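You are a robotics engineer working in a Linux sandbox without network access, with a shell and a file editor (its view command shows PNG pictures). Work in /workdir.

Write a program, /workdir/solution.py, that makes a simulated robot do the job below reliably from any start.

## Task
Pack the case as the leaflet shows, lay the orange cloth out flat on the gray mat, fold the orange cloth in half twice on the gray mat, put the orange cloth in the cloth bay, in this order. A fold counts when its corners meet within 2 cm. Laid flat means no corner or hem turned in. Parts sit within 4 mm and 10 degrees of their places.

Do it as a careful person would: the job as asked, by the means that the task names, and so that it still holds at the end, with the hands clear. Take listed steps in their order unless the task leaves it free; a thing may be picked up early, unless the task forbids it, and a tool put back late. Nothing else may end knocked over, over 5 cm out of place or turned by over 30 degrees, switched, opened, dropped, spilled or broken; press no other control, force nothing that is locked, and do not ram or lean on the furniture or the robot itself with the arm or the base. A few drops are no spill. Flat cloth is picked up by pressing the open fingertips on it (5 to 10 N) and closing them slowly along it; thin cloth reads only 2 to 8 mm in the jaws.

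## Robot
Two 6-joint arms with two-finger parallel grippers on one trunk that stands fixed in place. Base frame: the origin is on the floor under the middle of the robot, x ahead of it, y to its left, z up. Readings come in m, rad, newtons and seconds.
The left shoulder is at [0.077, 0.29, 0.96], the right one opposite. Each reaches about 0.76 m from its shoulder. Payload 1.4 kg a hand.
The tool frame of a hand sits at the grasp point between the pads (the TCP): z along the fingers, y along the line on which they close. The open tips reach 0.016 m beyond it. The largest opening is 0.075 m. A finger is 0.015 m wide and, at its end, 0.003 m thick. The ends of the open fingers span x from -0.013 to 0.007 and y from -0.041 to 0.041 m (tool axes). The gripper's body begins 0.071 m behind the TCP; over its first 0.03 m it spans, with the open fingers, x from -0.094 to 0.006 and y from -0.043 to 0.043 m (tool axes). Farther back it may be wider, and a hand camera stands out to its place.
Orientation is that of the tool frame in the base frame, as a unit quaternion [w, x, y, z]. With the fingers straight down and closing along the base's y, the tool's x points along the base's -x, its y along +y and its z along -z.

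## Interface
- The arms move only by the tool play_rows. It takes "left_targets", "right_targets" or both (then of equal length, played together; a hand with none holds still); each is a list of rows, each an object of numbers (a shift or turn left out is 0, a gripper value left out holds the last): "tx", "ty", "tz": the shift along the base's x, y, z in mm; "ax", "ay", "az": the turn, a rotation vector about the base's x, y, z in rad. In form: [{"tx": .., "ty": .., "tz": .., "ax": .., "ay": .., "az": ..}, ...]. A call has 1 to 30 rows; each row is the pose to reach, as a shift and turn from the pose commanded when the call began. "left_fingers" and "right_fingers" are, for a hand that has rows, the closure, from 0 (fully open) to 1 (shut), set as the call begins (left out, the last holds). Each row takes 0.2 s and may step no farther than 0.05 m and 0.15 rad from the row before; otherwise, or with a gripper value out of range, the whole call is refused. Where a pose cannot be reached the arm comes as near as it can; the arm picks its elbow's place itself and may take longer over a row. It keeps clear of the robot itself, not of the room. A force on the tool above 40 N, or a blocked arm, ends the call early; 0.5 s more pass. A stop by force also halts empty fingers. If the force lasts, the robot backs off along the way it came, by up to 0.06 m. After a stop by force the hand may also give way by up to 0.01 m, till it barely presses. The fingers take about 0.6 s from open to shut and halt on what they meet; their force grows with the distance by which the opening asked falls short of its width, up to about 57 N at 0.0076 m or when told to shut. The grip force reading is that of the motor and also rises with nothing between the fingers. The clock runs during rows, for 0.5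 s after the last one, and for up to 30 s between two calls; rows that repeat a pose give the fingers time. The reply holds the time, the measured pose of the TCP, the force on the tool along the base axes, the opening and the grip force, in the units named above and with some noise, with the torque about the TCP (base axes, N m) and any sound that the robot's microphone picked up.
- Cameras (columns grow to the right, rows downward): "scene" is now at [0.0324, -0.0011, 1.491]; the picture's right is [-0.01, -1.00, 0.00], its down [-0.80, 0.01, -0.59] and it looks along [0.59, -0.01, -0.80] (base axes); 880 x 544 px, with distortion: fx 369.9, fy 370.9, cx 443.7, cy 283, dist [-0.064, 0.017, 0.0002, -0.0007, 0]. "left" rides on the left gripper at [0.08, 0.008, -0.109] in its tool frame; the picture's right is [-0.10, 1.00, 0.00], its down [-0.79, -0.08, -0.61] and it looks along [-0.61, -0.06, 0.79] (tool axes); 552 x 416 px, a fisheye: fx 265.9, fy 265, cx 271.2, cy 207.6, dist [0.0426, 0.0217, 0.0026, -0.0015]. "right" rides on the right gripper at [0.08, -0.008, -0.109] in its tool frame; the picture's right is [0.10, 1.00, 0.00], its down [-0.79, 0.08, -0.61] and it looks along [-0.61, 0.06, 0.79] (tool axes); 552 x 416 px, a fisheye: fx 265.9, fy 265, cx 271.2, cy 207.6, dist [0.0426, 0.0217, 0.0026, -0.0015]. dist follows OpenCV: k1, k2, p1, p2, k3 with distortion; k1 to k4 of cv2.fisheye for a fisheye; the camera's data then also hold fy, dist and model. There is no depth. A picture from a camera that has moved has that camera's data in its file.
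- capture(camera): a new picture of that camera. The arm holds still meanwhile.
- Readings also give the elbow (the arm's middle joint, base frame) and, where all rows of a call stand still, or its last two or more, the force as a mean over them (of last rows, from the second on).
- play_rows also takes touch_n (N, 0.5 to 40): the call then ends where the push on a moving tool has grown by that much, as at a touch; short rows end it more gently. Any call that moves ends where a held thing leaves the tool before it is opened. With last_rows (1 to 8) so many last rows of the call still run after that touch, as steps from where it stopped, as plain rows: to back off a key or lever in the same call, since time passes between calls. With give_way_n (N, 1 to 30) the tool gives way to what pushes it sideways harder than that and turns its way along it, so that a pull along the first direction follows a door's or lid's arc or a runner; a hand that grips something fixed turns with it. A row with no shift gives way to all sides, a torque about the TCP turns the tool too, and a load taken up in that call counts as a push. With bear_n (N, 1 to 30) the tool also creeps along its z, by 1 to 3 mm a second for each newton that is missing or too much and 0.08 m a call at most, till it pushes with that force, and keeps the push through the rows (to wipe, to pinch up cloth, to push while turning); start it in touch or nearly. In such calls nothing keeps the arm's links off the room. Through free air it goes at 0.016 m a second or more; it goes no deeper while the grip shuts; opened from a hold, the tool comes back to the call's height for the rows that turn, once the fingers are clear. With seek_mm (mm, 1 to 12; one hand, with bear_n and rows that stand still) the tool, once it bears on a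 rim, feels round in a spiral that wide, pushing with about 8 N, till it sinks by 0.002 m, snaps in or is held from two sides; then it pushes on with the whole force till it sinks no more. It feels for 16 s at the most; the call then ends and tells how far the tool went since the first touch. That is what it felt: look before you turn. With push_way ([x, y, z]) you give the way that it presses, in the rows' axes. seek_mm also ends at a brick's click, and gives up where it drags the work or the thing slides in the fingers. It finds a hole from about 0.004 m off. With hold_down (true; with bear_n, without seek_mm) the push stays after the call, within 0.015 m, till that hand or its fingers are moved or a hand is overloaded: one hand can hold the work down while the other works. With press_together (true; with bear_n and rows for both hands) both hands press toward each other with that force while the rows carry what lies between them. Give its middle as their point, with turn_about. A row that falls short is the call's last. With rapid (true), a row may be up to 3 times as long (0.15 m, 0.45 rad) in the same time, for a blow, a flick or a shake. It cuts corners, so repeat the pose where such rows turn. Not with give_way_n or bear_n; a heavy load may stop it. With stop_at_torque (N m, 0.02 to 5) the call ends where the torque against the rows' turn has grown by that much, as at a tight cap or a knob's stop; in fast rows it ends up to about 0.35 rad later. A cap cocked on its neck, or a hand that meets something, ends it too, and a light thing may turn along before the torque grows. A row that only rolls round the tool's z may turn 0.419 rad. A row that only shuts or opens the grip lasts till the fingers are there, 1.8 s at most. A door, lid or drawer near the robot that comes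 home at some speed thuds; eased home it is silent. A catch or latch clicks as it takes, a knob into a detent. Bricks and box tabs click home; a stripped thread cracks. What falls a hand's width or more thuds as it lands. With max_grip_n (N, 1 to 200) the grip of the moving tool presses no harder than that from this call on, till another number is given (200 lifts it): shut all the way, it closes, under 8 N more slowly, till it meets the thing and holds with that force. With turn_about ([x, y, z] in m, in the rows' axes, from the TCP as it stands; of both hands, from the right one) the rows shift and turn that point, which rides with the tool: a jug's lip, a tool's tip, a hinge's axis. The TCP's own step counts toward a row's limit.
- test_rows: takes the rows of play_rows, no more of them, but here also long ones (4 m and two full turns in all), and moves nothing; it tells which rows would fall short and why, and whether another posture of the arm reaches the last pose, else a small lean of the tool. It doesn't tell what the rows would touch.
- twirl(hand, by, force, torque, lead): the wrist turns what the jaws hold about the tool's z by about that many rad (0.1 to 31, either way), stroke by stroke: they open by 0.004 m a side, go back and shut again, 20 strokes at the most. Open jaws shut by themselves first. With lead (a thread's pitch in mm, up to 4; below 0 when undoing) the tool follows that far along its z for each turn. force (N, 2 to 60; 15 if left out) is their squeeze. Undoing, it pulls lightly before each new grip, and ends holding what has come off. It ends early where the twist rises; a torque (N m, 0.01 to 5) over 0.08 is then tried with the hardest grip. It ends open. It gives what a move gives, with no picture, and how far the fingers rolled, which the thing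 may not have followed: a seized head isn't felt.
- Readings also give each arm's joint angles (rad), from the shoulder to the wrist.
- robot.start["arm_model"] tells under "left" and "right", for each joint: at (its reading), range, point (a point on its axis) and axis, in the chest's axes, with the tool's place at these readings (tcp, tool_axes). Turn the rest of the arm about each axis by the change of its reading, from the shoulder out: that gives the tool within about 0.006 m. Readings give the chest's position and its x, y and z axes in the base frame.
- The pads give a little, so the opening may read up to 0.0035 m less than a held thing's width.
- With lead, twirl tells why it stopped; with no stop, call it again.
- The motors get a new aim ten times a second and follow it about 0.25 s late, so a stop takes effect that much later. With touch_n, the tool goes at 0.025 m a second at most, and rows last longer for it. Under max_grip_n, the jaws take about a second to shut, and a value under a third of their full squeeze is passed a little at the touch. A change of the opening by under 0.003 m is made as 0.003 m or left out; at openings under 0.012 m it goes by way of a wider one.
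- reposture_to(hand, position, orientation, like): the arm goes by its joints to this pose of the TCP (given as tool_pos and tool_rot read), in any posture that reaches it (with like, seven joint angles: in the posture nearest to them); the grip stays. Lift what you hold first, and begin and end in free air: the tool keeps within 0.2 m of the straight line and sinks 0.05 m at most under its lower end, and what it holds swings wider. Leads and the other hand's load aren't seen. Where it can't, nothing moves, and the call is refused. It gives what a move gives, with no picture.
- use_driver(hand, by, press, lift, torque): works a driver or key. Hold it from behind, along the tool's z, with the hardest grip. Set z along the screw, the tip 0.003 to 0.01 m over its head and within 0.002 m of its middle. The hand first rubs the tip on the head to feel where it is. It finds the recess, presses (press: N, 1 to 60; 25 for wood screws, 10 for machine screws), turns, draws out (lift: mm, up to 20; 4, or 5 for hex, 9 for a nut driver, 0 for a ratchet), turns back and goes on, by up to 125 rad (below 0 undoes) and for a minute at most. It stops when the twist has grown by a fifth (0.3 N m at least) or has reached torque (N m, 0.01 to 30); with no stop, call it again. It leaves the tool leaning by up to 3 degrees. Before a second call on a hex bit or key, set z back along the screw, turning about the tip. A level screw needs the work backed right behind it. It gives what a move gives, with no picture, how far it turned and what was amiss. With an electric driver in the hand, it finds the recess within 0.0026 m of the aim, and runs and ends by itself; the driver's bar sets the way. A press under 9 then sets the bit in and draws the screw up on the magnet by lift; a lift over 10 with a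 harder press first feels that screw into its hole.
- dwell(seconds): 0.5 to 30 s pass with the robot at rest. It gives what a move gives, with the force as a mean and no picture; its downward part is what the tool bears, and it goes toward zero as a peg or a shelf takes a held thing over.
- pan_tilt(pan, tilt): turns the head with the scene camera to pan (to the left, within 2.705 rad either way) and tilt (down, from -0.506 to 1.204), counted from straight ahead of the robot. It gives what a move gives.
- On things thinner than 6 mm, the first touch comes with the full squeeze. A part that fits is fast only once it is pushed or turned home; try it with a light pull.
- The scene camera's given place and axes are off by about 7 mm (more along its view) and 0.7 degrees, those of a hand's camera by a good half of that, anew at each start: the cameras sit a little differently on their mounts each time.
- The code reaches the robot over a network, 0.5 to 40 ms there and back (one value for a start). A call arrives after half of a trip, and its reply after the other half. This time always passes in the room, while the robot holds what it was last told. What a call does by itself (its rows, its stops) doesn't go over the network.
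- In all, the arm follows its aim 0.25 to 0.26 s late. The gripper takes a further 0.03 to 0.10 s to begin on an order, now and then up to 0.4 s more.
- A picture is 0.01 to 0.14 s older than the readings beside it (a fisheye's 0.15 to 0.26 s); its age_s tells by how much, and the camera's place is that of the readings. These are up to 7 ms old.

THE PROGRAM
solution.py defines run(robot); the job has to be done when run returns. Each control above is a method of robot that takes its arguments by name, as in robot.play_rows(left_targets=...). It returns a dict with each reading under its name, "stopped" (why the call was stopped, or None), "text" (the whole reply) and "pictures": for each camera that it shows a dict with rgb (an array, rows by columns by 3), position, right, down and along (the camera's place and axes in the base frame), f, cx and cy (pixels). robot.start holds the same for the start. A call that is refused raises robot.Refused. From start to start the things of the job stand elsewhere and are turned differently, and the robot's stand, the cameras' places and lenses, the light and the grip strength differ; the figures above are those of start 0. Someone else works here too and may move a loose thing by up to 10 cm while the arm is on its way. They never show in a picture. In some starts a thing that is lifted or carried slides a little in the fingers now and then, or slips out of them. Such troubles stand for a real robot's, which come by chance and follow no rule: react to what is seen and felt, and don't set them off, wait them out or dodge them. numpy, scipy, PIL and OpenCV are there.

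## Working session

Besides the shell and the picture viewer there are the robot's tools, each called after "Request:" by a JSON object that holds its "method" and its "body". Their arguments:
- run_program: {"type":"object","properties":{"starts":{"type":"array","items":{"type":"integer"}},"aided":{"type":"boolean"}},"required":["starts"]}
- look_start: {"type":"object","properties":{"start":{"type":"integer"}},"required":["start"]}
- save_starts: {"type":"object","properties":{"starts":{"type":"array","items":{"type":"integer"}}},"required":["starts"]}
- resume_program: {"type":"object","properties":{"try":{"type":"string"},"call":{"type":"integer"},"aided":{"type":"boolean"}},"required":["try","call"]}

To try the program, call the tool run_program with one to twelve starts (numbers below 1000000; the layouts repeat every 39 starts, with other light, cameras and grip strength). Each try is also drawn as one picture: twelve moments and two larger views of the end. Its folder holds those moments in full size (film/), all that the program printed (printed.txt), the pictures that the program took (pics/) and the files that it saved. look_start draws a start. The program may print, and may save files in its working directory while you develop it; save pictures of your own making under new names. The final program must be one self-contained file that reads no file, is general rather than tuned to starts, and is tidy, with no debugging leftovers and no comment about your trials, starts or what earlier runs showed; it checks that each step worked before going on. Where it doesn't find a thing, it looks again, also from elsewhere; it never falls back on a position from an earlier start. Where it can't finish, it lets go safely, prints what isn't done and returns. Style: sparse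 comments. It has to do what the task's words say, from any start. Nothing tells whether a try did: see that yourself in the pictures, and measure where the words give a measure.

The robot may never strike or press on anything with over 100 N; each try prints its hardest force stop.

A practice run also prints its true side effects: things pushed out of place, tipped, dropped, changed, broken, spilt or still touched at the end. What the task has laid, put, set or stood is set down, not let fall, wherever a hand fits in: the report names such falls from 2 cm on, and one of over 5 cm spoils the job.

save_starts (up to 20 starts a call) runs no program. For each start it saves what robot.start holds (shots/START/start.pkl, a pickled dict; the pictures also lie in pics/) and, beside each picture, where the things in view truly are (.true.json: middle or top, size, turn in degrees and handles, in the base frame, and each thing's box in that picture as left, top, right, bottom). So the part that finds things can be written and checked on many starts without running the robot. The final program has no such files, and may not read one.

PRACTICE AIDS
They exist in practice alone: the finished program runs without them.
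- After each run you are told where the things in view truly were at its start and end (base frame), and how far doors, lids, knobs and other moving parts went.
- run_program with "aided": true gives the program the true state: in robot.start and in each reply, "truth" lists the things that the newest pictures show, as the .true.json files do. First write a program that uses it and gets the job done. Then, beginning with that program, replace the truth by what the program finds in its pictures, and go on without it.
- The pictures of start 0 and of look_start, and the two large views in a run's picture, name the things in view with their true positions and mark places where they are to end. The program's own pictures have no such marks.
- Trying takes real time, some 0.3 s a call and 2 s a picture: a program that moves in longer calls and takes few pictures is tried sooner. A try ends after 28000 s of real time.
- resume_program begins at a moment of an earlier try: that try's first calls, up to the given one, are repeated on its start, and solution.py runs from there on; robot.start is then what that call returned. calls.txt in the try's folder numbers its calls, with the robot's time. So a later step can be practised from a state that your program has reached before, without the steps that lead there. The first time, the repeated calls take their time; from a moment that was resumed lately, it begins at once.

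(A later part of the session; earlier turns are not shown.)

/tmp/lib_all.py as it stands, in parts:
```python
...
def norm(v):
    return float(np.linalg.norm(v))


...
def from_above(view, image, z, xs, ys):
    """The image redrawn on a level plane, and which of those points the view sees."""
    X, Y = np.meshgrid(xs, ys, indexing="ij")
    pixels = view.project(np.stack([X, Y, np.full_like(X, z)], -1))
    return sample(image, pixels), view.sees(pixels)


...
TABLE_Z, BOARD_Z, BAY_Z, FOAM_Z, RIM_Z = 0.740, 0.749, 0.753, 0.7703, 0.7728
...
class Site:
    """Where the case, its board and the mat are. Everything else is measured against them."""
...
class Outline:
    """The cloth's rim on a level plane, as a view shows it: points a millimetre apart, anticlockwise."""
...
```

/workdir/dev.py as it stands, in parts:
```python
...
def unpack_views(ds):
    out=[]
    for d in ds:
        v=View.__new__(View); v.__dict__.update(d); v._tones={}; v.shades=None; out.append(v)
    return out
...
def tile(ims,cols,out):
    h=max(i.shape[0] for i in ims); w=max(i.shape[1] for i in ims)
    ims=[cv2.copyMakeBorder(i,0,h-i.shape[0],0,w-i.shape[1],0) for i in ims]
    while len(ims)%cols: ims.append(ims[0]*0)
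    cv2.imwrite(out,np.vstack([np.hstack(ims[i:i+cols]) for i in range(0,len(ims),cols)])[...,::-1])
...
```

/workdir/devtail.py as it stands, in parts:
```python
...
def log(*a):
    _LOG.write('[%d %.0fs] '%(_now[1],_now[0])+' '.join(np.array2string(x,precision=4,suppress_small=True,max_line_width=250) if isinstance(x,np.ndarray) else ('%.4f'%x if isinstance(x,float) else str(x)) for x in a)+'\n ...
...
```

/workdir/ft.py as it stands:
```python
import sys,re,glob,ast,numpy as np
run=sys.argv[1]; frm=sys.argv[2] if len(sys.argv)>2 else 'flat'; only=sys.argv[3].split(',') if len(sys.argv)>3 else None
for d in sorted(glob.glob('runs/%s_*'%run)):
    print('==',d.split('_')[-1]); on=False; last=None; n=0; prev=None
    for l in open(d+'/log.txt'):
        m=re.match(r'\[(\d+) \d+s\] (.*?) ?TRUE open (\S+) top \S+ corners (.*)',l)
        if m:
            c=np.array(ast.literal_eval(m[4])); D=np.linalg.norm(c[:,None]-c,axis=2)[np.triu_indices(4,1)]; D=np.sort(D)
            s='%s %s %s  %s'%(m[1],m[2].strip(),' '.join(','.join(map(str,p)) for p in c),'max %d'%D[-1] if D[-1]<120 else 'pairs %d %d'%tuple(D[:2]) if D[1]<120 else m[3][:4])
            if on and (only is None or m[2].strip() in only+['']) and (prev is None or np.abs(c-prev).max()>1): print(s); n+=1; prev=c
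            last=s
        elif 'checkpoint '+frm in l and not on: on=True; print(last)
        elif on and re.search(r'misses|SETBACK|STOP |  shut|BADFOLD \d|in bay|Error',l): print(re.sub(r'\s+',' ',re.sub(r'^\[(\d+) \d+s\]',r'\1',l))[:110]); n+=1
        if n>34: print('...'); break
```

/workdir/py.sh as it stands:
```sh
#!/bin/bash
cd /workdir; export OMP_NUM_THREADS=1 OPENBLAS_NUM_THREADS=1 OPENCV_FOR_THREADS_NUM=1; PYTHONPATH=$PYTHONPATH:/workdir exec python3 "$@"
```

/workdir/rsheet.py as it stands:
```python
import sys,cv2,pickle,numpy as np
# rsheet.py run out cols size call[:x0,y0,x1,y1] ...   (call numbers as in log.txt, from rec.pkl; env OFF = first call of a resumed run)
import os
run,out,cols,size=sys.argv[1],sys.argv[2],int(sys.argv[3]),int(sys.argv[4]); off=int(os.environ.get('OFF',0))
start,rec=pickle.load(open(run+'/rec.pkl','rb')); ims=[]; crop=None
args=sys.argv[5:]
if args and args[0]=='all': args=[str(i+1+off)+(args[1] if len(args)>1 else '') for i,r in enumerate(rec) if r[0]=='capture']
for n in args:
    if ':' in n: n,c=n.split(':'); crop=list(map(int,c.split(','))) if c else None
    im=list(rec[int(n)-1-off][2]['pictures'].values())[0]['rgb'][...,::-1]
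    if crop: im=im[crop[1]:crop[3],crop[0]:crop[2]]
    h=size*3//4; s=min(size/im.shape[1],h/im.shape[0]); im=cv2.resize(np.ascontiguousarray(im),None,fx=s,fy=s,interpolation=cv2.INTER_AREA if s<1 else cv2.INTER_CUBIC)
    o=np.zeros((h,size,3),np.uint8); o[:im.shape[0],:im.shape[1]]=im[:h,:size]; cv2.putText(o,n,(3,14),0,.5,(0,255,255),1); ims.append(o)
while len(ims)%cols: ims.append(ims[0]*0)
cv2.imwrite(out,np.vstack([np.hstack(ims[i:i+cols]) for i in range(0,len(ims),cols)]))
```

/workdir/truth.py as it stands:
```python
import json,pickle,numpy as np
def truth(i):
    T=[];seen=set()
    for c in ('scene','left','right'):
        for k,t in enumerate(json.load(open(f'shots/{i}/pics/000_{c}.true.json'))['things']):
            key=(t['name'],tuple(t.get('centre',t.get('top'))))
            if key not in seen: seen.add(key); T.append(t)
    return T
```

Request:
{"method": "run_program", "body": {"starts": [1,2,3,5,9,10,12,13], "aided": true}}

```text
start 1: the program ran to its end; ended at 960 s after 551 calls; force stops 0; side effects: none; picture: runs/043_start1/film.png
truly, at the start (base frame, m): splicing block middle [0.281, -0.46, 0.764], turned 0.0 degrees; leader roll middle [0.391, -0.452, 0.757], turned -102.0 degrees; leader roll middle [0.277, -0.382, 0.757], turned -90.0 degrees; splicing roll middle [0.264, -0.542, 0.748], turned 60.0 degrees; head brush middle [0.487, -0.444, 0.784], turned 154.0 degrees; oil bottle middle [0.412, -0.58, 0.777], turned 1.0 degrees; head cleaner bottle middle [0.544, -0.425, 0.787], turned 130.0 degrees; swab tube middle [0.45, -0.544, 0.755], turned 178.0 degrees; orange cloth middle [0.388, 0.194, 0.758], its own corners [[0.372, 0.286, 0.741], [0.399, 0.211, 0.741], [0.457, 0.119, 0.741], [0.3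, 0.17, 0.741]], 27% lying open; gray mat top [0.395, 0.09, 0.74], turned -90.0 degrees; cloth bay top [0.458, -0.232, 0.753], turned -90.0 degrees; case board middle [0.395, -0.31, 0.744], turned -90.0 degrees; tape care case middle [0.395, -0.232, 0.774], turned -90.0 degrees
truly, at the end (base frame, m): splicing block middle [0.276, -0.291, 0.768], turned 90.0 degrees; leader roll middle [0.276, -0.165, 0.779], turned -44.0 degrees; leader roll middle [0.276, -0.165, 0.795], turned -19.0 degrees; splicing roll middle [0.277, -0.224, 0.779], turned 105.0 degrees; head brush middle [0.338, -0.307, 0.788], turned 136.0 degrees; oil bottle middle [0.338, -0.214, 0.79], turned 1.0 degrees; head cleaner bottle middle [0.338, -0.163, 0.791], turned -170.0 degrees; swab tube middle [0.339, -0.264, 0.792], turned -65.0 degrees; orange cloth middle [0.45, -0.233, 0.756], its own corners [[0.384, -0.162, 0.756], [0.382, -0.188, 0.757], [0.385, -0.175, 0.757], [0.387, -0.163, 0.757]], 27% lying open; gray mat top [0.395, 0.09, 0.74], turned -90.0 degrees; cloth bay top [0.459, -0.232, 0.753], turned -90.0 degrees; case board middle [0.395, -0.31, 0.744], turned -90.0 degrees
Trying again: the red leader roll was not gripped
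Trying again: the red leader roll was not gripped
The case is packed and the cloth lies folded in its bay.

start 2: the program ran to its end; ended at 918 s after 534 calls; force stops 0; side effects: none; picture: runs/043_start2/film.png
truly, at the start (base frame, m): splicing block middle [0.448, -0.397, 0.764], turned -48.0 degrees; leader roll middle [0.485, -0.504, 0.748], turned -138.0 degrees; leader roll middle [0.38, -0.495, 0.748], turned 165.0 degrees; splicing roll middle [0.307, -0.44, 0.757], turned -14.0 degrees; head brush middle [0.379, -0.392, 0.784], turned 73.0 degrees; oil bottle middle [0.32, -0.354, 0.786], turned 80.0 degrees; head cleaner bottle middle [0.461, -0.328, 0.787], turned -90.0 degrees; swab tube middle [0.235, -0.524, 0.779], turned -110.0 degrees; orange cloth middle [0.361, 0.221, 0.756], its own corners [[0.362, 0.337, 0.741], [0.387, 0.263, 0.741], [0.438, 0.139, 0.741], [0.259, 0.183, 0.741]], 30% lying open; gray mat top [0.345, 0.14, 0.74], turned -90.0 degrees; cloth bay top [0.408, -0.182, 0.753], turned -90.0 degrees; tape care case middle [0.345, -0.182, 0.774], turned -90.0 degrees; case board middle [0.345, -0.26, 0.744], turned -90.0 degrees; case leaflet middle [0.683, 0.076, 0.873], turned -77.0 degrees
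truly, at the end (base frame, m): splicing block middle [0.227, -0.241, 0.768], turned 90.0 degrees; leader roll middle [0.227, -0.115, 0.779], turned -86.0 degrees; leader roll middle [0.226, -0.115, 0.795], turned -103.0 degrees; splicing roll middle [0.227, -0.175, 0.779], turned 30.0 degrees; head brush middle [0.288, -0.258, 0.788], turned 105.0 degrees; oil bottle middle [0.288, -0.165, 0.79], turned 145.0 degrees; head cleaner bottle middle [0.289, -0.113, 0.791], turned 29.0 degrees; swab tube middle [0.29, -0.214, 0.792], turned 24.0 degrees; orange cloth middle [0.343, 0.077, 0.743], its own corners [[0.296, -0.053, 0.744], [0.281, 0.203, 0.743], [0.274, 0.201, 0.741], [0.29, -0.047, 0.749]], 48% lying open; gray mat top [0.345, 0.14, 0.74], turned -90.0 degrees; cloth bay top [0.409, -0.182, 0.753], turned -90.0 degrees; tape care case middle [0.345, -0.182, 0.774], turned -90.0 degrees; case board middle [0.345, -0.26, 0.744], turned -90.0 degrees
The fold is not true; starting over.

start 3: the program ran to its end; ended at 1335 s after 642 calls; force stops 0; side effects: none; picture: runs/043_start3/film.png
truly, at the start (base frame, m): splicing block middle [0.323, -0.416, 0.764], turned 90.0 degrees; leader roll middle [0.268, -0.556, 0.748], turned -142.0 degrees; leader roll middle [0.523, -0.379, 0.757], turned 112.0 degrees; splicing roll middle [0.547, -0.539, 0.748], turned -173.0 degrees; head brush middle [0.456, -0.412, 0.784], turned 61.0 degrees; oil bottle middle [0.259, -0.397, 0.786], turned 119.0 degrees; head cleaner bottle middle [0.523, -0.471, 0.787], turned 88.0 degrees; swab tube middle [0.363, -0.564, 0.779], turned 91.0 degrees; orange cloth middle [0.419, 0.144, 0.754], its own corners [[0.42, 0.259, 0.741], [0.439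, 0.182, 0.741], [0.5, 0.057, 0.741], [0.34, 0.143, 0.741]], 28% lying open; gray mat top [0.395, 0.09, 0.74], turned -90.0 degrees; cloth bay top [0.458, -0.232, 0.753], turned -90.0 degrees; case board middle [0.395, -0.31, 0.744], turned -90.0 degrees; tape care case middle [0.395, -0.232, 0.774], turned -90.0 degrees
truly, at the end (base frame, m): leader roll middle [0.276, -0.165, 0.779], turned 8.0 degrees; leader roll middle [0.276, -0.165, 0.795], turned 155.0 degrees; splicing roll middle [0.276, -0.225, 0.779], turned -43.0 degrees; orange cloth middle [0.432, 0.162, 0.752], its own corners [[0.41, 0.267, 0.742], [0.452, 0.205, 0.741], [0.466, 0.12, 0.741], [0.348, 0.129, 0.741]], 23% lying open; gray mat top [0.395, 0.09, 0.74], turned -90.0 degrees; case leaflet middle [0.733, -0.079, 0.873], turned -94.0 degrees; tape care case middle [0.395, -0.232, 0.774], turned -90.0 degrees; case board middle [0.395, -0.31, 0.744], turned -90.0 degrees
Trying again: the red leader roll was not gripped
Trying again: the red leader roll was not gripped
Trying again: the red leader roll was not gripped
Trying again: the red leader roll was not gripped
Trying again: the red leader roll was not gripped
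Trying again: the red leader roll was not gripped
Trying again: the red leader roll was not gripped
Trying again: the red leader roll was not gripped
Trying again: the red leader roll was not gripped
Trying again: the red leader roll was not gripped
Trying again: the red leader roll was not gripped
Trying again: the red leader roll was not gripped
Stopped: the red leader roll is not packed. Not done: the red leader roll, the cloth.

start 5: the program ran to its end; ended at 869 s after 546 calls; force stops 0; side effects: none; picture: runs/043_start5/film.png
truly, at the start (base frame, m): splicing block middle [0.297, -0.424, 0.764], turned -122.0 degrees; leader roll middle [0.59, -0.581, 0.748], turned -115.0 degrees; leader roll middle [0.375, -0.556, 0.748], turned 123.0 degrees; splicing roll middle [0.364, -0.395, 0.757], turned 157.0 degrees; head brush middle [0.59, -0.471, 0.784], turned -99.0 degrees; oil bottle middle [0.426, -0.437, 0.786], turned -115.0 degrees; head cleaner bottle middle [0.569, -0.403, 0.787], turned -25.0 degrees; swab tube middle [0.465, -0.574, 0.779], turned 88.0 degrees; orange cloth middle [0.483, 0.159, 0.753], its own corners [[0.488, 0.264, 0.741], [0.492, 0.185, 0.74], [0.518, 0.064, 0.741], [0.391, 0.153, 0.74]], 28% lying open; gray mat top [0.445, 0.09, 0.74], turned -90.0 degrees; cloth bay top [0.508, -0.232, 0.753], turned -90.0 degrees; case board middle [0.445, -0.31, 0.744], turned -90.0 degrees; tape care case middle [0.445, -0.232, 0.774], turned -90.0 degrees
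truly, at the end (base frame, m): splicing block middle [0.325, -0.291, 0.768], turned -90.0 degrees; leader roll middle [0.326, -0.165, 0.779], turned -18.0 degrees; leader roll middle [0.325, -0.164, 0.795], turned -87.0 degrees; splicing roll middle [0.326, -0.225, 0.779], turned -177.0 degrees; head brush middle [0.388, -0.309, 0.788], turned -112.0 degrees; oil bottle middle [0.388, -0.214, 0.79], turned -85.0 degrees; head cleaner bottle middle [0.388, -0.163, 0.791], turned 38.0 degrees; swab tube middle [0.389, -0.263, 0.792], turned -167.0 degrees; orange cloth middle [0.501, -0.217, 0.757], its own corners [[0.442, -0.147, 0.759], [0.449, -0.145, 0.759], [0.436, -0.152, 0.755], [0.441, -0.171, 0.758]], 26% lying open; gray mat top [0.445, 0.09, 0.74], turned -90.0 degrees; cloth bay top [0.509, -0.232, 0.753], turned -90.0 degrees
Trying again: the splicing block does not go in
The case is packed and the cloth lies folded in its bay.

start 9: the program ran to its end; ended at 86 s after 30 calls; force stops 0; side effects: none; picture: runs/043_start9/film.png
truly, at the start (base frame, m): splicing block middle [0.489, -0.558, 0.755], turned -77.0 degrees; leader roll middle [0.381, -0.564, 0.748], turned 41.0 degrees; leader roll middle [0.272, -0.558, 0.748], turned 138.0 degrees; splicing roll middle [0.47, -0.383, 0.757], turned 163.0 degrees; head brush middle [0.35, -0.387, 0.784], turned -105.0 degrees; oil bottle middle [0.209, -0.446, 0.786], turned -150.0 degrees; head cleaner bottle middle [0.294, -0.384, 0.787], turned 141.0 degrees; swab tube middle [0.309, -0.463, 0.788], turned 141.0 degrees; orange cloth middle [0.372, 0.218, 0.756], its own corners [[0.36, 0.32, 0.741], [0.374, 0.24, 0.74], [0.439, 0.13, 0.741], [0.285, 0.199, 0.741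]], 27% lying open; gray mat top [0.345, 0.09, 0.74], turned -90.0 degrees; cloth bay top [0.408, -0.232, 0.753], turned -90.0 degrees; tape care case middle [0.345, -0.232, 0.774], turned -90.0 degrees; case board middle [0.345, -0.31, 0.744], turned -90.0 degrees; case leaflet middle [0.654, -0.079, 0.873], turned -87.0 degrees
truly, at the end (base frame, m): splicing block middle [0.489, -0.558, 0.755], turned -77.0 degrees; leader roll middle [0.381, -0.564, 0.748], turned 41.0 degrees; leader roll middle [0.272, -0.558, 0.748], turned 138.0 degrees; splicing roll middle [0.402, -0.408, 0.757], turned 162.0 degrees; head brush middle [0.35, -0.387, 0.784], turned -105.0 degrees; head cleaner bottle middle [0.294, -0.384, 0.787], turned 141.0 degrees; swab tube middle [0.309, -0.463, 0.788], turned 141.0 degrees; orange cloth middle [0.372, 0.218, 0.756], its own corners [[0.36, 0.32, 0.741], [0.374, 0.24, 0.74], [0.439, 0.13, 0.741], [0.285, 0.199, 0.741]], 27% lying open; gray mat top [0.345, 0.09, 0.74], turned -90.0 degrees; cloth bay top [0.408, -0.232, 0.753], turned -90.0 degrees; case board middle [0.345, -0.31, 0.744], turned -90.0 degrees; blue t-shirt middle [0.635, -0.496, 0.775], its own corners (two of the hem, then the upper outer ends) [[0.63, -0.577, 0.742], [0.612, -0.501, 0.741], [0.733, -0.48, 0.741], [0.562, -0.557, 0.743]], the middle of its top edge [0.688, -0.404, 0.742], 17% lying open; tape care case middle [0.345, -0.232, 0.774], turned -90.0 degrees; case leaflet middle [0.654, -0.079, 0.873], turned -87.0 degrees
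~~^^^^^^^^^^^^^^^^^^^
  File "solution.py", line 1617, in pick
    self.keep_track(view, part)
    ~~~~~~~~~~~~~~~^^^^^^^^^^^^
  File "solution.py", line 1510, in keep_track
    if not other.packed and norm(other.centre - part.centre) < 0.14:
                                                ^^^^^^^^^^^
  File "solution.py", line 1419, in centre
    return apply(self.T, self.shape.height / 2 * UP)
  File "solution.py", line 62, in apply
    return np.asarray(points, float) @ T[:3, :3].T + T[:3, 3]
                                       ~^^^^^^^^
TypeError: 'NoneType' object is not subscriptable

start 10: the program ran to its end; ended at 673 s after 406 calls; force stops 0; side effects: none; picture: runs/043_start10/film.png
truly, at the start (base frame, m): splicing block middle [0.281, -0.46, 0.764], turned 0.0 degrees; leader roll middle [0.431, -0.379, 0.757], turned 7.0 degrees; leader roll middle [0.346, -0.383, 0.757], turned -125.0 degrees; splicing roll middle [0.528, -0.412, 0.757], turned 89.0 degrees; head brush middle [0.487, -0.362, 0.784], turned 162.0 degrees; oil bottle middle [0.314, -0.545, 0.777], turned 132.0 degrees; head cleaner bottle middle [0.486, -0.548, 0.778], turned 30.0 degrees; swab tube middle [0.389, -0.555, 0.779], turned -140.0 degrees; orange cloth middle [0.354, 0.154, 0.755], its own corners [[0.346, 0.254, 0.741], [0.366, 0.173, 0.741], [0.411, 0.068, 0.741], [0.278, 0.156, 0.741]], 27% lying open; gray mat top [0.395, 0.09, 0.74], turned -90.0 degrees; cloth bay top [0.458, -0.232, 0.753], turned -90.0 degrees; tape care case middle [0.395, -0.232, 0.774], turned -90.0 degrees; case board middle [0.395, -0.31, 0.744], turned -90.0 degrees
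truly, at the end (base frame, m): splicing block middle [0.276, -0.291, 0.768], turned -90.0 degrees; leader roll middle [0.277, -0.165, 0.779], turned 174.0 degrees; leader roll middle [0.276, -0.164, 0.795], turned -64.0 degrees; splicing roll middle [0.276, -0.225, 0.779], turned 177.0 degrees; head brush middle [0.338, -0.308, 0.788], turned 177.0 degrees; oil bottle middle [0.338, -0.214, 0.79], turned -122.0 degrees; head cleaner bottle middle [0.338, -0.163, 0.791], turned 106.0 degrees; swab tube middle [0.339, -0.263, 0.792], turned -5.0 degrees; orange cloth middle [0.452, -0.222, 0.756], its own corners [[0.392, -0.142, 0.754], [0.389, -0.178, 0.755], [0.392, -0.161, 0.757], [0.396, -0.143, 0.756]], 28% lying open; gray mat top [0.395, 0.09, 0.74], turned -90.0 degrees; cloth bay top [0.459, -0.232, 0.753], turned -90.0 degrees; case board middle [0.395, -0.31, 0.744], turned -90.0 degrees
Trying again: the splicing block slipped out
The case is packed and the cloth lies folded in its bay.

start 12: the program ran to its end; ended at 738 s after 465 calls; force stops 0; side effects: none; picture: runs/043_start12/film.png
truly, at the start (base frame, m): splicing block middle [0.504, -0.57, 0.755], turned -23.0 degrees; leader roll middle [0.275, -0.577, 0.748], turned 87.0 degrees; leader roll middle [0.277, -0.382, 0.757], turned -90.0 degrees; splicing roll middle [0.275, -0.452, 0.757], turned 13.0 degrees; head brush middle [0.405, -0.396, 0.784], turned -63.0 degrees; oil bottle middle [0.543, -0.462, 0.786], turned 142.0 degrees; head cleaner bottle middle [0.341, -0.408, 0.787], turned 49.0 degrees; swab tube middle [0.427, -0.571, 0.779], turned -154.0 degrees; orange cloth middle [0.366, 0.144, 0.755], its own corners [[0.359, 0.244, 0.741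], [0.369, 0.162, 0.74], [0.434, 0.044, 0.741], [0.264, 0.13, 0.74]], 30% lying open; gray mat top [0.395, 0.09, 0.74], turned -90.0 degrees; cloth bay top [0.458, -0.232, 0.753], turned -90.0 degrees; case board middle [0.395, -0.31, 0.744], turned -90.0 degrees; tape care case middle [0.395, -0.232, 0.774], turned -90.0 degrees
truly, at the end (base frame, m): splicing block middle [0.276, -0.289, 0.768], turned 90.0 degrees; leader roll middle [0.276, -0.165, 0.779], turned -167.0 degrees; leader roll middle [0.276, -0.165, 0.795], turned -47.0 degrees; splicing roll middle [0.275, -0.225, 0.779], turned 92.0 degrees; head brush middle [0.338, -0.308, 0.788], turned -48.0 degrees; oil bottle middle [0.339, -0.213, 0.79], turned 171.0 degrees; head cleaner bottle middle [0.339, -0.162, 0.791], turned 110.0 degrees; swab tube middle [0.339, -0.264, 0.792], turned -34.0 degrees; orange cloth middle [0.453, -0.225, 0.756], its own corners [[0.396, -0.152, 0.754], [0.39, -0.17, 0.761], [0.386, -0.168, 0.76], [0.405, -0.15, 0.755]], 27% lying open; gray mat top [0.395, 0.09, 0.74], turned -90.0 degrees; cloth bay top [0.459, -0.232, 0.753], turned -90.0 degrees; case board middle [0.395, -0.31, 0.744], turned -90.0 degrees
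The case is packed and the cloth lies folded in its bay.

start 13: the program ran to its end; ended at 831 s after 497 calls; force stops 0; side effects: none; picture: runs/043_start13/film.png
truly, at the start (base frame, m): splicing block middle [0.442, -0.532, 0.764], turned -129.0 degrees; leader roll middle [0.248, -0.596, 0.748], turned 151.0 degrees; leader roll middle [0.277, -0.432, 0.757], turned -90.0 degrees; splicing roll middle [0.369, -0.494, 0.757], turned 75.0 degrees; head brush middle [0.418, -0.608, 0.775], turned 169.0 degrees; oil bottle middle [0.427, -0.45, 0.786], turned -118.0 degrees; head cleaner bottle middle [0.507, -0.458, 0.787], turned -138.0 degrees; swab tube middle [0.528, -0.543, 0.788], turned -147.0 degrees; orange cloth middle [0.39, 0.133, 0.754], its own corners [[0.371, 0.233, 0.741], [0.394, 0.155, 0.741], [0.455, 0.025, 0.741], [0.306, 0.094, 0.741]], 26% lying open; gray mat top [0.395, 0.04, 0.74], turned -90.0 degrees; cloth bay top [0.458, -0.282, 0.753], turned -90.0 degrees; case board middle [0.395, -0.36, 0.744], turned -90.0 degrees; tape care case middle [0.395, -0.282, 0.774], turned -90.0 degrees
truly, at the end (base frame, m): splicing block middle [0.275, -0.34, 0.768], turned 90.0 degrees; leader roll middle [0.276, -0.215, 0.779], turned -89.0 degrees; leader roll middle [0.276, -0.215, 0.795], turned -15.0 degrees; splicing roll middle [0.276, -0.275, 0.779], turned 120.0 degrees; head brush middle [0.338, -0.358, 0.788], turned -160.0 degrees; oil bottle middle [0.338, -0.265, 0.79], turned -88.0 degrees; head cleaner bottle middle [0.339, -0.213, 0.791], turned -75.0 degrees; swab tube middle [0.338, -0.312, 0.792], turned 167.0 degrees; orange cloth middle [0.449, -0.276, 0.757], its own corners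 [[0.386, -0.204, 0.754], [0.383, -0.234, 0.763], [0.386, -0.223, 0.763], [0.387, -0.205, 0.758]], 27% lying open; gray mat top [0.395, 0.04, 0.74], turned -90.0 degrees; cloth bay top [0.458, -0.282, 0.753], turned -90.0 degrees; case board middle [0.395, -0.36, 0.744], turned -90.0 degrees; tape care case middle [0.395, -0.282, 0.774], turned -90.0 degrees
The case is packed and the cloth lies folded in its bay.
```

```bash
cd /workdir; python3 ft.py 043 flat arrived,bay | cut -c1-140; for s in 1 2 5 10 12 13; do echo $s $(grep -h "DO \|BRUSH\|slid left\|checkpoint\|missing\|BADF" runs/043_start$s/log.txt | sed -E 's/^\[[0-9]+ [0-9]+s\] *//; s/slid left.*/s/; s/DO (\w+).*/\1/; s/checkpoint (\w+) call ([0-9]+)/\1@\2/' | tr '\n' ' '); done
```

```text
== start1
482  118,113,1 130,-153,1 -128,-172,1 -140,93,1  0.97
490 shut left 0.0017 56.9000 
490 shut right 0.0022 6.5000 
496 misses {'left': [-12.0, 7.0], 'right': [-11.0, 4.0]} 
498 arrived -107,111,4 -97,-155,2 -74,-155,1 -92,110,2  pairs 15 23
505  -119,110,4 -115,-154,1 -106,-157,2 -111,109,2  pairs 8 9
516 shut left 0.0036 13.6000 
520 arrived -119,111,4 -105,62,35 -112,101,25 -114,111,3  max 59
528  -119,111,4 -123,96,8 -118,105,9 -115,111,4  max 17
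538 shut right 0.0024 57.4000 
543 arrived -11,-254,16 -13,-281,18 -10,-268,18 -9,-256,17  max 27
551 bay -11,-252,16 -13,-278,17 -10,-265,17 -8,-253,17  max 26
551 in bay 0.2686 [-0.0778 -0.0711] [0.0673 0.0741] [0.1274 0.1395 0.1283 0.1435] 
== start10
337  118,110,2 128,-153,1 -129,-173,1 -146,92,1  0.98
345 shut left 0.0019 51.1000 
345 shut right 0.0022 10.2000 
351 misses {'left': [-12.0, 3.0], 'right': [-6.0, 0.0]} 
353 arrived -98,110,1 -86,-153,4 -73,-155,1 -82,108,2  pairs 13 16
360  -112,108,1 -101,-152,3 -96,-155,2 -102,105,2  pairs 5 10
371 shut left 0.0033 11.0000 
375 arrived -112,114,1 -95,90,26 -104,95,32 -103,113,3  max 38
383  -112,114,1 -111,90,2 -110,104,5 -105,113,3  max 24
393 shut right 0.0078 30.4000 
398 arrived -3,-232,14 -5,-267,16 -2,-251,18 1,-233,16  max 35
406 in bay 0.2693 [-0.0734 -0.0597] [0.0631 0.0897] [0.127 0.1421 0.1313 0.1452] 
== start12
396  117,110,1 123,-153,1 -136,-162,1 -142,101,1  0.97
404 shut left 0.0019 16.4000 
404 shut right 0.0023 5.7000 
410 misses {'left': [-13.0, 5.0], 'right': [-9.0, 5.0]} 
412 arrived -114,112,2 -96,-147,1 -85,-147,1 -95,110,2  pairs 11 19
419  -125,111,1 -110,-146,1 -107,-147,1 -115,110,2  pairs 3 10
430 shut left 0.0034 16.9000 
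434 arrived -123,117,1 -89,52,20 -115,62,23 -113,116,2  max 75
442  -124,117,1 -132,106,8 -135,108,8 -114,118,2  max 24
452 shut right 0.0038 10.8000 
457 arrived 2,-242,14 -5,-263,22 -9,-260,21 9,-241,15  max 27
465 bay 1,-242,14 -5,-260,21 -9,-258,20 10,-240,15  max 26
465 in bay 0.2630 [-0.0741 -0.0595] [0.0671 0.0817] [0.127 0.1337 0.1291 0.1423] 
== start13
428  106,152,1 110,-113,5 -146,-120,1 -149,147,1  0.97
436 shut left 0.0021 13.1000 
436 shut right 0.0023 8.7000 
442 misses {'left': [-4.0, 4.0], 'right': [-4.0, -3.0]} 
444 arrived -99,158,1 -93,-105,1 -77,-103,2 -84,158,2  pairs 15 16
451  -109,156,1 -107,-103,1 -99,-101,2 -103,155,3  pairs 6 8
462 shut left 0.0028 10.4000 
466 arrived -107,164,1 -101,119,33 -103,129,29 -103,163,4  max 55
474  -108,164,1 -111,150,15 -110,149,8 -105,163,4  max 20
484 shut right 0.0028 12.7000 
489 arrived -8,-246,14 -11,-280,25 -8,-267,24 -7,-248,19  max 35
497 bay -9,-244,14 -12,-274,23 -9,-263,23 -8,-245,18  max 31
497 in bay 0.2684 [-0.0774 -0.0644] [0.0606 0.0837] [0.1234 0.1454 0.1348 0.1472] 
== start2
309  -109,-171,1 -109,92,1 147,108,1 151,-156,1  0.97
317 shut left 0.0021 11.0000 
317 shut right 0.0016 55.3000 
323 misses {'left': [-10.0, 8.0], 'right': [-8.0, 3.0]} 
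325 arrived -36,-182,3 -56,86,2 -73,87,1 -53,-176,4  pairs 17 18
332  -63,-182,2 -77,82,4 -81,85,1 -69,-176,2  pairs 5 8
343 shut left 0.0075 31.2000 
347 arrived -75,79,26 -75,85,4 -79,87,2 -86,-68,1  pairs 4 22
355  -75,86,10 -76,85,4 -79,87,1 -87,-69,1  pairs 4 6
355 BADFOLD 2 
362 shut left 0.0034 8.5000 
373  2,176,1 13,155,5 31,49,1 -27,-21,2  pairs 24 90
384 shut left 0.0029 17.6000 
384 shut right 0.0021 17.4000 
401  -126,78,3 -106,88,4 33,-77,2 -87,-157,1  0.45
415  -166,-130,10 -131,-27,4 61,1,1 68,-131,5  0.50
426 shut left 0.0021 9.6000 
426 shut right 0.0019 6.4000 
443  -94,-194,6 -44,33,0 181,19,1 147,-186,1  0.77
453  -77,-207,14 -21,14,0 202,-2,1 162,-201,2  0.77
464 shut left 0.0022 7.4000 
464 shut right 0.0019 9.1000 
480  -146,-171,2 -127,76,1 103,85,1 69,-147,0  0.82
491  -102,-170,2 -94,79,1 154,80,1 138,-173,1  0.92
502  -111,-173,1 -118,81,1 138,92,1 132,-159,1  0.94
513  -108,-171,2 -111,80,1 141,90,1 138,-164,0  0.93
521 shut left 0.0022 9.7000 
521 shut right 0.0016 55.0000 
527 misses {'left': [-2.0, -17.0], 'right': [3.0, -8.0]} 
529 arrived -26,-190,4 -42,65,2 -60,63,1 -41,-187,8  pairs 15 18
== start3
== start5
477  -155,-168,1 -155,95,1 103,100,5 103,-162,1  0.95
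485 shut left 0.0021 6.1000 
485 shut right 0.0021 9.9000 
491 misses {'left': [-9.0, 7.0], 'right': [-9.0, 5.0]} 
493 arrived -132,-148,2 -133,114,1 -153,112,3 -146,-147,1  pairs 14 20
500  -156,-147,5 -150,111,4 -164,111,2 -161,-147,1  pairs 6 14
511 shut left 0.0087 47.1000 
515 arrived -156,108,33 -151,116,4 -165,115,2 -140,104,30  max 39
523  -161,124,7 -153,125,5 -166,123,2 -154,123,9  max 13
533 shut right 0.0018 9.9000 
538 arrived -5,-244,19 2,-243,19 -11,-250,15 -4,-265,18  max 22
546 bay -3,-237,19 4,-235,19 -9,-242,15 -4,-261,18  max 27
546 in bay 0.2641 [-0.077 -0.0552] [0.064 0.0868] [0.1189 0.1308 0.1372 0.1379] 
== start9
1 missing ['red leader roll'] packed@401 drag s lay s s s s flat@482 f1@505 f2@528
2 missing ['red leader roll'] packed@241 lay s s s s flat@309 f1@332 BADFOLD 2 fetch lay s drag lay s BRUSH [ 0.1552 -0.1987] 0.0122 3.7090 BRUSH [-0.0819 -0.2148] 0.0101 inf lay s s s s flat@513
5 missing ['red leader roll'] packed@297 lay s lay s s s s s s s lay s s s s flat@477 f1@500 f2@523
10 missing ['red leader roll'] packed@254 drag s lay s s s s flat@337 f1@360 f2@383
12 missing ['red leader roll'] packed@288 drag s lay s lay s s s s flat@396 f1@419 f2@442
13 missing ['red leader roll'] packed@241 drag lay s lay s lay s lay s lay s lay s s flat@428 f1@451 f2@474
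```

```bash
cd /workdir; grep -h "change" runs/043_start{1,10,12,13,5}/log.txt | awk '{print $1}' | tr -d '[' | tr '\n' ' ' | cut -c1-600; echo; for s in 1 10 12 13 5; do grep "change" runs/043_start$s/log.txt | tail -1; done; for s in 1 10 12 13; do n=$(grep "change" runs/043_start$s/log.txt | tail -1 | sed -E 's/^\[([0-9]+).*/\1/'); python3 rsheet.py runs/043_start$s v/s$s.png 1 640 $n; done; python3 -c "
from PIL import Image
ims=[Image.open('v/s%d.png'%n) for n in (1,10,12,13)]
o=Image.new('RGB',(1280,960))
for k,i in enumerate(ims): o.paste(i,(640*(k%2),480*(k//2)))
o.save('v/d.png')"
```

```text
411 426 453 464 475 486 509 532 264 279 308 319 330 341 364 387 298 313 344 367 378 389 400 423 446 251 266 298 323 348 373 398 421 432 455 478 307 334 357 368 379 390 401 412 425 448 459 470 481 504 527 

[532 928s]   change 0.0244
[387 641s]   change 0.0091
[446 706s]   change 0.0072
[478 798s]   change 0.0174
[527 836s]   change 0.0096
```

View /workdir/v/d.png

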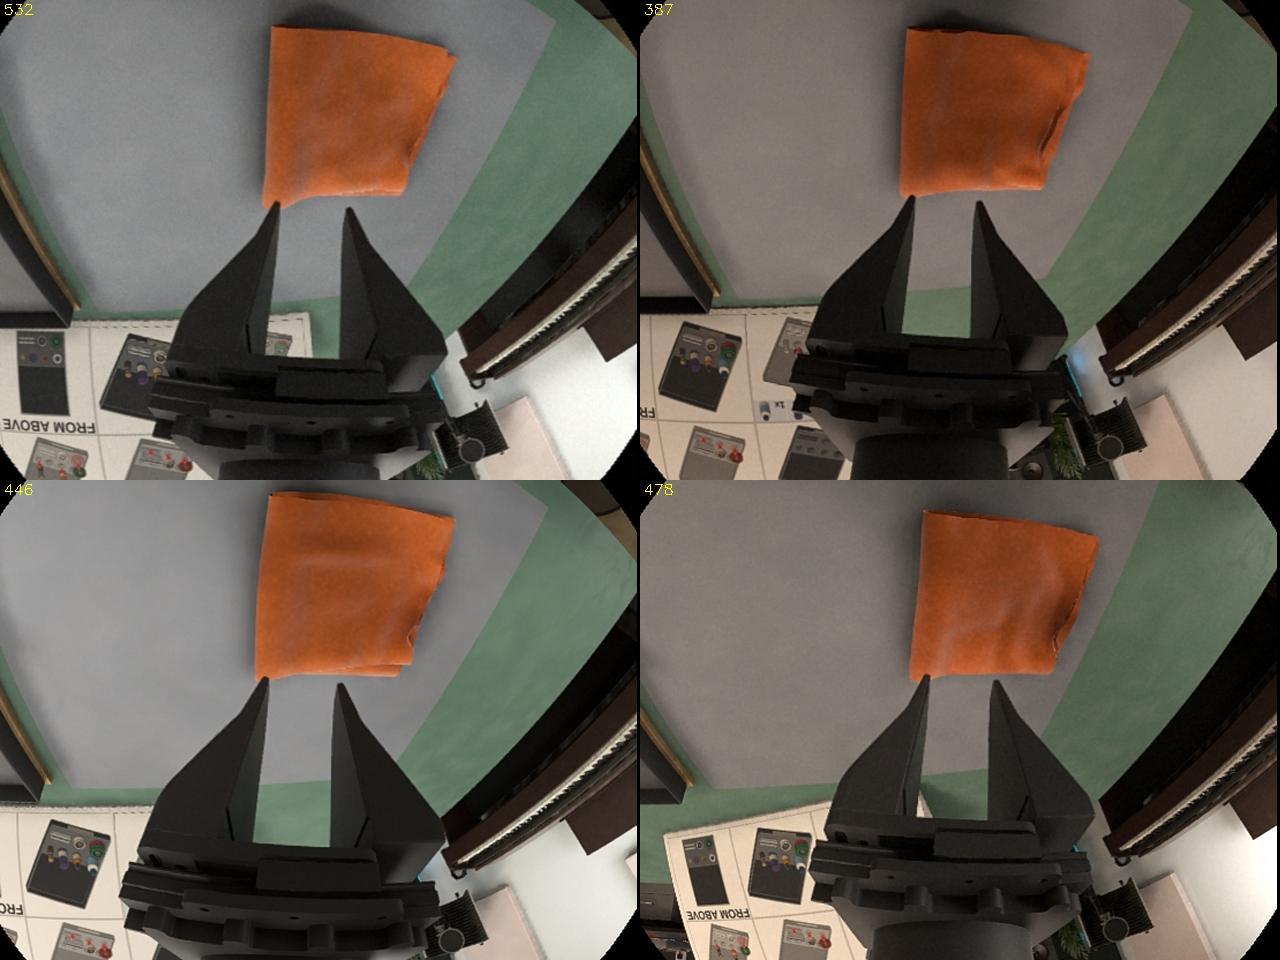

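```bash
cd /workdir; cat > rel.py <<'E'
# corners relative to the bottom one (LB), in stack order LT RT RB, from fold 2 on
import sys,re,glob,ast,numpy as np
for run in sys.argv[1:]:
  for d in sorted(glob.glob('runs/%s*'%run)):
    rows=[];order=None;out=''
    for l in open(d+'/log.txt'):
        m=re.match(r'\[(\d+) \d+s\] (.*?) ?TRUE open (\S+) top \S+ corners (.*)',l)
        if m:
            c=np.array(ast.literal_eval(m[4])); note=m[2].strip(); last=c
            if order is not None and np.linalg.norm(c[:,None]-c,axis=2).max()<200 and note!='trailed':
                r=c[order]-c[order[0]]; out+=' | %s %s [%d]'%(note[:3] or '-',' '.join('%d,%d,%d'%tuple(p) for p in r[1:]),np.linalg.norm(c[:,None]-c,axis=2).max())
        elif 'checkpoint flat' in l:
            k=np.argsort(last[:,0]); near=k[:2][np.argsort(last[k[:2],1])]; far=k[2:][np.argsort(last[k[2:],1])]; order=[far[1],near[1],near[0],far[0]]
        elif 'BADFOLD' in l: order=None; out+=' BAD'
        elif order is not None and '  shut' in l and 'f1' in seen: w=l.split(); out+=' {%.1f@%d}'%(float(w[-2])*1000,float(w[-1]))
        elif order is not None and ' area' in l and l.strip().endswith(']') and out: out+=' L'+l.strip().split('[')[-1][:-1].replace('  ',' ')
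        if 'checkpoint' in l: seen=l.split()[3]
    if out: print(d[5:],out)
E
python3 rel.py 043 037 038
```

```text
043_start1  {3.6@13} | arr 5,0,-1 7,-10,21 14,-49,31 [59] | - 4,0,0 1,-6,5 -4,-15,4 [17] L138 121 131 134 | shu 3,-2,0 1,-15,4 -3,-30,5 [30] | arr 2,-2,1 1,-14,2 -2,-27,2 [27] | bay 3,-1,1 1,-13,1 -2,-26,1 [26]
043_start10  {3.3@11} | arr 9,-1,2 8,-19,31 17,-24,25 [38] | - 7,-1,2 2,-10,4 1,-24,1 [24] L138 133 132 136 | shu 7,-1,2 4,-15,4 3,-30,2 [30] | arr 4,-1,2 1,-19,4 -2,-35,2 [35] | bay 4,-1,2 0,-19,3 -3,-36,1 [36]
043_start12  {3.4@16} | arr 10,-1,1 8,-55,22 34,-65,19 [75] | - 10,1,1 -11,-9,7 -8,-11,7 [24] L136 125 141 127 | shu 10,2,1 -7,-16,9 -3,-19,9 [26] | arr 7,1,1 -11,-18,7 -7,-21,8 [27] | bay 9,2,1 -10,-16,6 -6,-18,7 [26]
043_start13  {2.8@10} | arr 4,-1,3 4,-35,28 6,-45,32 [55] | - 3,-1,3 -2,-15,7 -3,-14,14 [20] L135 133 130 133 | shu 3,-2,5 -2,-21,8 -5,-37,8 [38] | arr 1,-2,5 0,-21,10 -3,-34,11 [35] | bay 1,-1,4 0,-19,9 -3,-30,9 [31]
043_start2  {7.5@31} | arr 4,-2,2 4,-8,24 -7,-155,-1 [155] | - 3,-2,3 4,-1,9 -8,-156,0 [156] L137 130 131 178 BAD
043_start5  {8.7@47} | arr 14,1,2 9,-7,31 25,-11,28 [39] | - 13,2,3 5,1,5 12,0,7 [13] L137 133 139 129 | shu 14,2,2 6,-1,4 8,-16,5 [19] | arr 13,7,4 6,6,4 7,-15,3 [22] | bay 13,7,4 6,5,4 5,-19,3 [27]
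037_start14  {3.3@24} | arr 13,1,3 14,4,19 20,-18,35 [44] | swe 12,1,3 8,3,6 5,-5,4 [12] | - 12,1,3 8,3,6 5,-5,4 [12] L145 127 134 130 BAD BAD
037_start19  {2.5@12} | arr 11,1,0 17,-30,41 43,-54,28 [74] | swe 10,0,0 -2,6,5 -2,-10,1 [16] | - 10,0,0 -2,6,5 -2,-10,1 [16] L137 121 131 138 | shu 7,0,2 -4,6,4 0,-13,2 [19] | lif 7,-2,1 -5,1,4 2,-18,1 [20] | lif 6,-3,2 -5,2,3 -2,-17,1 [19] | arr 4,-7,2 -7,-7,2 -2,-27,1 [27] | ope 5,-4,1 -6,-3,1 -4,-24,0 [24] | bay 5,-4,1 -6,-3,1 -4,-24,0 [24]
037_start7  {6.6@48} | arr 9,0,2 15,3,2 -24,-135,0 [143] | swe 9,-1,2 11,1,3 -23,-136,0 [141] | - 9,-1,2 11,1,3 -23,-136,0 [141] L173 129 132 138 BAD BAD
037_start8  {2.2@22} | arr 3,2,1 17,6,5 28,-6,29 [40] | swe 1,1,2 10,3,4 14,-4,7 [16] | - 1,1,2 10,3,4 14,-4,7 [16] L137 133 132 129 | shu 0,1,3 9,4,4 13,-2,6 [14] | lif 0,1,3 11,1,4 17,-8,6 [19] | lif 0,1,4 11,4,4 18,-2,11 [21] | arr 1,-1,2 5,1,-3 15,-9,-3 [17] | ope 0,-1,2 8,1,-2 18,-9,-1 [20] | bay 0,-1,2 8,2,-2 18,-9,-1 [20]
038_start14  {2.2@57} | arr 6,2,1 60,12,2 43,-5,44 [61] | swe 6,2,1 62,11,4 12,1,2 [63] | - 6,2,1 62,11,4 12,1,2 [63] L127 125 133 126 | clo 7,0,2 61,8,6 13,-11,4 [61] | clo 7,0,2 62,7,6 13,-13,5 [62] | clo 6,1,2 64,5,6 18,-17,8 [64] | clo 6,1,2 64,4,6 19,-18,8 [64] | shu 6,1,2 63,5,6 18,-16,7 [63] | arr 8,-1,1 62,-15,6 17,-26,7 [64] | ope 8,-1,1 61,-15,5 15,-28,5 [63] | bay 8,-1,1 61,-16,5 15,-26,5 [63]
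038_start19  {2.0@49} | arr 6,6,1 -9,-6,-1 8,-4,6 [19] | swe 6,6,1 -10,-7,0 3,-7,6 [20] | - 6,6,1 -10,-7,0 3,-7,6 [20] L134 120 143 123 | clo 6,6,1 -11,-7,0 3,-9,6 [21] | clo 5,6,1 -11,-8,1 3,-13,6 [21] | clo 4,3,1 -10,-15,0 4,-20,4 [23] | clo 4,3,1 -10,-16,-1 5,-20,4 [23] | shu 4,3,1 -10,-16,-1 4,-20,4 [23] | arr 3,1,1 -7,-16,-1 6,-21,3 [22] | ope 3,1,1 -8,-15,0 5,-19,3 [20] | bay 3,1,1 -8,-15,-1 5,-19,3 [20]
038_start7  {2.1@8} | arr 10,7,1 -15,-12,0 8,-7,6 [31] | swe 10,7,1 -15,-13,0 9,-12,3 [32] | - 10,7,1 -15,-13,0 9,-12,3 [32] L132 125 148 114 BAD BAD
```

```bash
cd /workdir; for s in 1 10 12 13 5; do awk '/checkpoint f2/{on=1} on' runs/043_start$s/log.txt | grep -E "TRUE|pressed|press " | head -4 | cut -c1-190 | sed -E 's/TRUE open [0-9.]+ top [0-9.]+ corners//'; grep -B3 "checkpoint f2" runs/043_start$s/log.txt | grep TRUE | sed -E 's/TRUE open [0-9.]+ top [0-9.]+ corners/BEFORE/'; done; cat /tmp/pl.py | head -20
```

```text
[528 914s] press [('right', [-44, -6], [0.06, 0.15, -0.18], [0.0, 0.0, 0.0])] cost 0.0724
[534 932s]   pressed right miss [-1.9  0.4  1.3] F [ 2.4  1.6 12.2]
[539 936s] shut  [[-119, 125, 4], [-122, 95, 9], [-118, 110, 8], [-116, 123, 4]]
[543 944s] arrived  [[-11, -254, 16], [-13, -281, 18], [-10, -268, 18], [-9, -256, 17]]
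[528 914s]  BEFORE [[-119, 111, 4], [-123, 96, 8], [-118, 105, 9], [-115, 111, 4]]
[383 627s] press [('right', [-35, -8], [0.07, 0.15, -0.18], [0.0, 0.0, 0.0])] cost 0.0724
[389 644s]   pressed right miss [-0.3 -0.5  1.4] F [ 1.4  0.2 11. ]
[394 649s] shut  [[-115, 120, 1], [-112, 90, 3], [-111, 105, 5], [-108, 119, 3]]
[398 657s] arrived  [[-3, -232, 14], [-5, -267, 16], [-2, -251, 18], [1, -233, 16]]
[383 627s]  BEFORE [[-112, 114, 1], [-111, 90, 2], [-110, 104, 5], [-105, 113, 3]]
[442 692s] press [('right', [-46, 2], [0.12, 0.15, -0.18], [0.0, 0.0, 0.0])] cost 0.0724
[448 709s]   pressed right miss [-2.1 -2.2  0.3] F [-2.2 -2.9  9.8]
[453 713s] shut  [[-129, 119, 1], [-132, 100, 10], [-136, 103, 10], [-119, 121, 2]]
[457 721s] arrived  [[2, -242, 14], [-5, -263, 22], [-9, -260, 21], [9, -241, 15]]
[442 692s]  BEFORE [[-124, 117, 1], [-132, 106, 8], [-135, 108, 8], [-114, 118, 2]]
[474 785s] press [('right', [-36, 42], [0.03, 0.15, -0.18], [0.0, 0.0, 0.0])] cost 0.0724
[480 802s]   pressed right miss [-1.3  0.2  2.4] F [ 0.3  0.2 11.4]
[485 806s] shut  [[-110, 169, 1], [-115, 132, 9], [-112, 148, 9], [-107, 167, 6]]
[489 814s] arrived  [[-8, -246, 14], [-11, -280, 25], [-8, -267, 24], [-7, -248, 19]]
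[474 785s]  BEFORE [[-108, 164, 1], [-111, 150, 15], [-110, 149, 8], [-105, 163, 4]]
[523 822s] press [('right', [-95, 3], [-0.01, 0.15, -0.18], [0.0, 0.0, 0.0])] cost 0.0973
[529 839s]   pressed right miss [-1.2 -1.6  0.4] F [ 1.7  0.2 10.9]
[534 844s] shut  [[-161, 136, 6], [-153, 139, 4], [-167, 137, 2], [-159, 121, 7]]
[538 852s] arrived  [[-5, -244, 19], [2, -243, 19], [-11, -250, 15], [-4, -265, 18]]
[523 822s]  BEFORE [[-161, 124, 7], [-153, 125, 5], [-166, 123, 2], [-154, 123, 9]]
import pickle,sys,numpy as np
from scipy.spatial.transform import Rotation as R
np.set_printoptions(precision=1,suppress=True,linewidth=200)
s,rec=pickle.load(open('runs/'+sys.argv[1]+'/rec.pkl','rb')); arm=sys.argv[2]; a,b=int(sys.argv[3]),int(sys.argv[4]); p0=None
for i in range(a,b+1):
    n,k,r=rec[i-1]
    if n!='play_rows': continue
    w,x,y,z=r[arm+'_tool_rot']; Q=R.from_quat([x,y,z,w]); p=np.array(r[arm+'_tool_pos'])+Q.apply([0,0,.014])
    if p0 is None: p0,Q0=p,Q
    print(i,(p-p0)*1000,(Q*Q0.inv()).as_rotvec()*1000,'w',r[arm+'_gripper_width'],k.get(arm+'_fingers'),r[arm+'_gripper_force'],r[arm+'_contact_force'],r[arm+'_ft_torque'])
```

```bash
cd /workdir; cat > /tmp/t7.py <<'E'
from dev import *
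ims=[]
for s,n in ((1,532),(10,387),(12,446),(13,478),(1,509),(10,364),(12,423),(13,455)):
    run='runs/043_start%d'%s; V=pickle.load(open(run+'/views.pkl','rb')); site=Site.__new__(Site); site.__dict__.update(V['site']); v=unpack_views([V[n]])[0]
    o=Outline(v,site); m=o.middle; g=np.arange(-0.09,0.09,0.0005)
    im,seen=from_above(v,v.rgb.astype(np.float32),TABLE_Z+0.004,m[0]+g,m[1]+g)
    L=np.log(im[...,0]+im[...,1]+5); d=cv2.GaussianBlur(L,(0,0),1.5)-cv2.GaussianBlur(L,(0,0),8)
    ims.append(np.dstack([np.clip(128+d*3000,0,255).astype(np.uint8)[::-1,::-1]]*3))
tile(ims,4,'v/a.png')
E
./py.sh /tmp/t7.py
```

```text
(no output)
```

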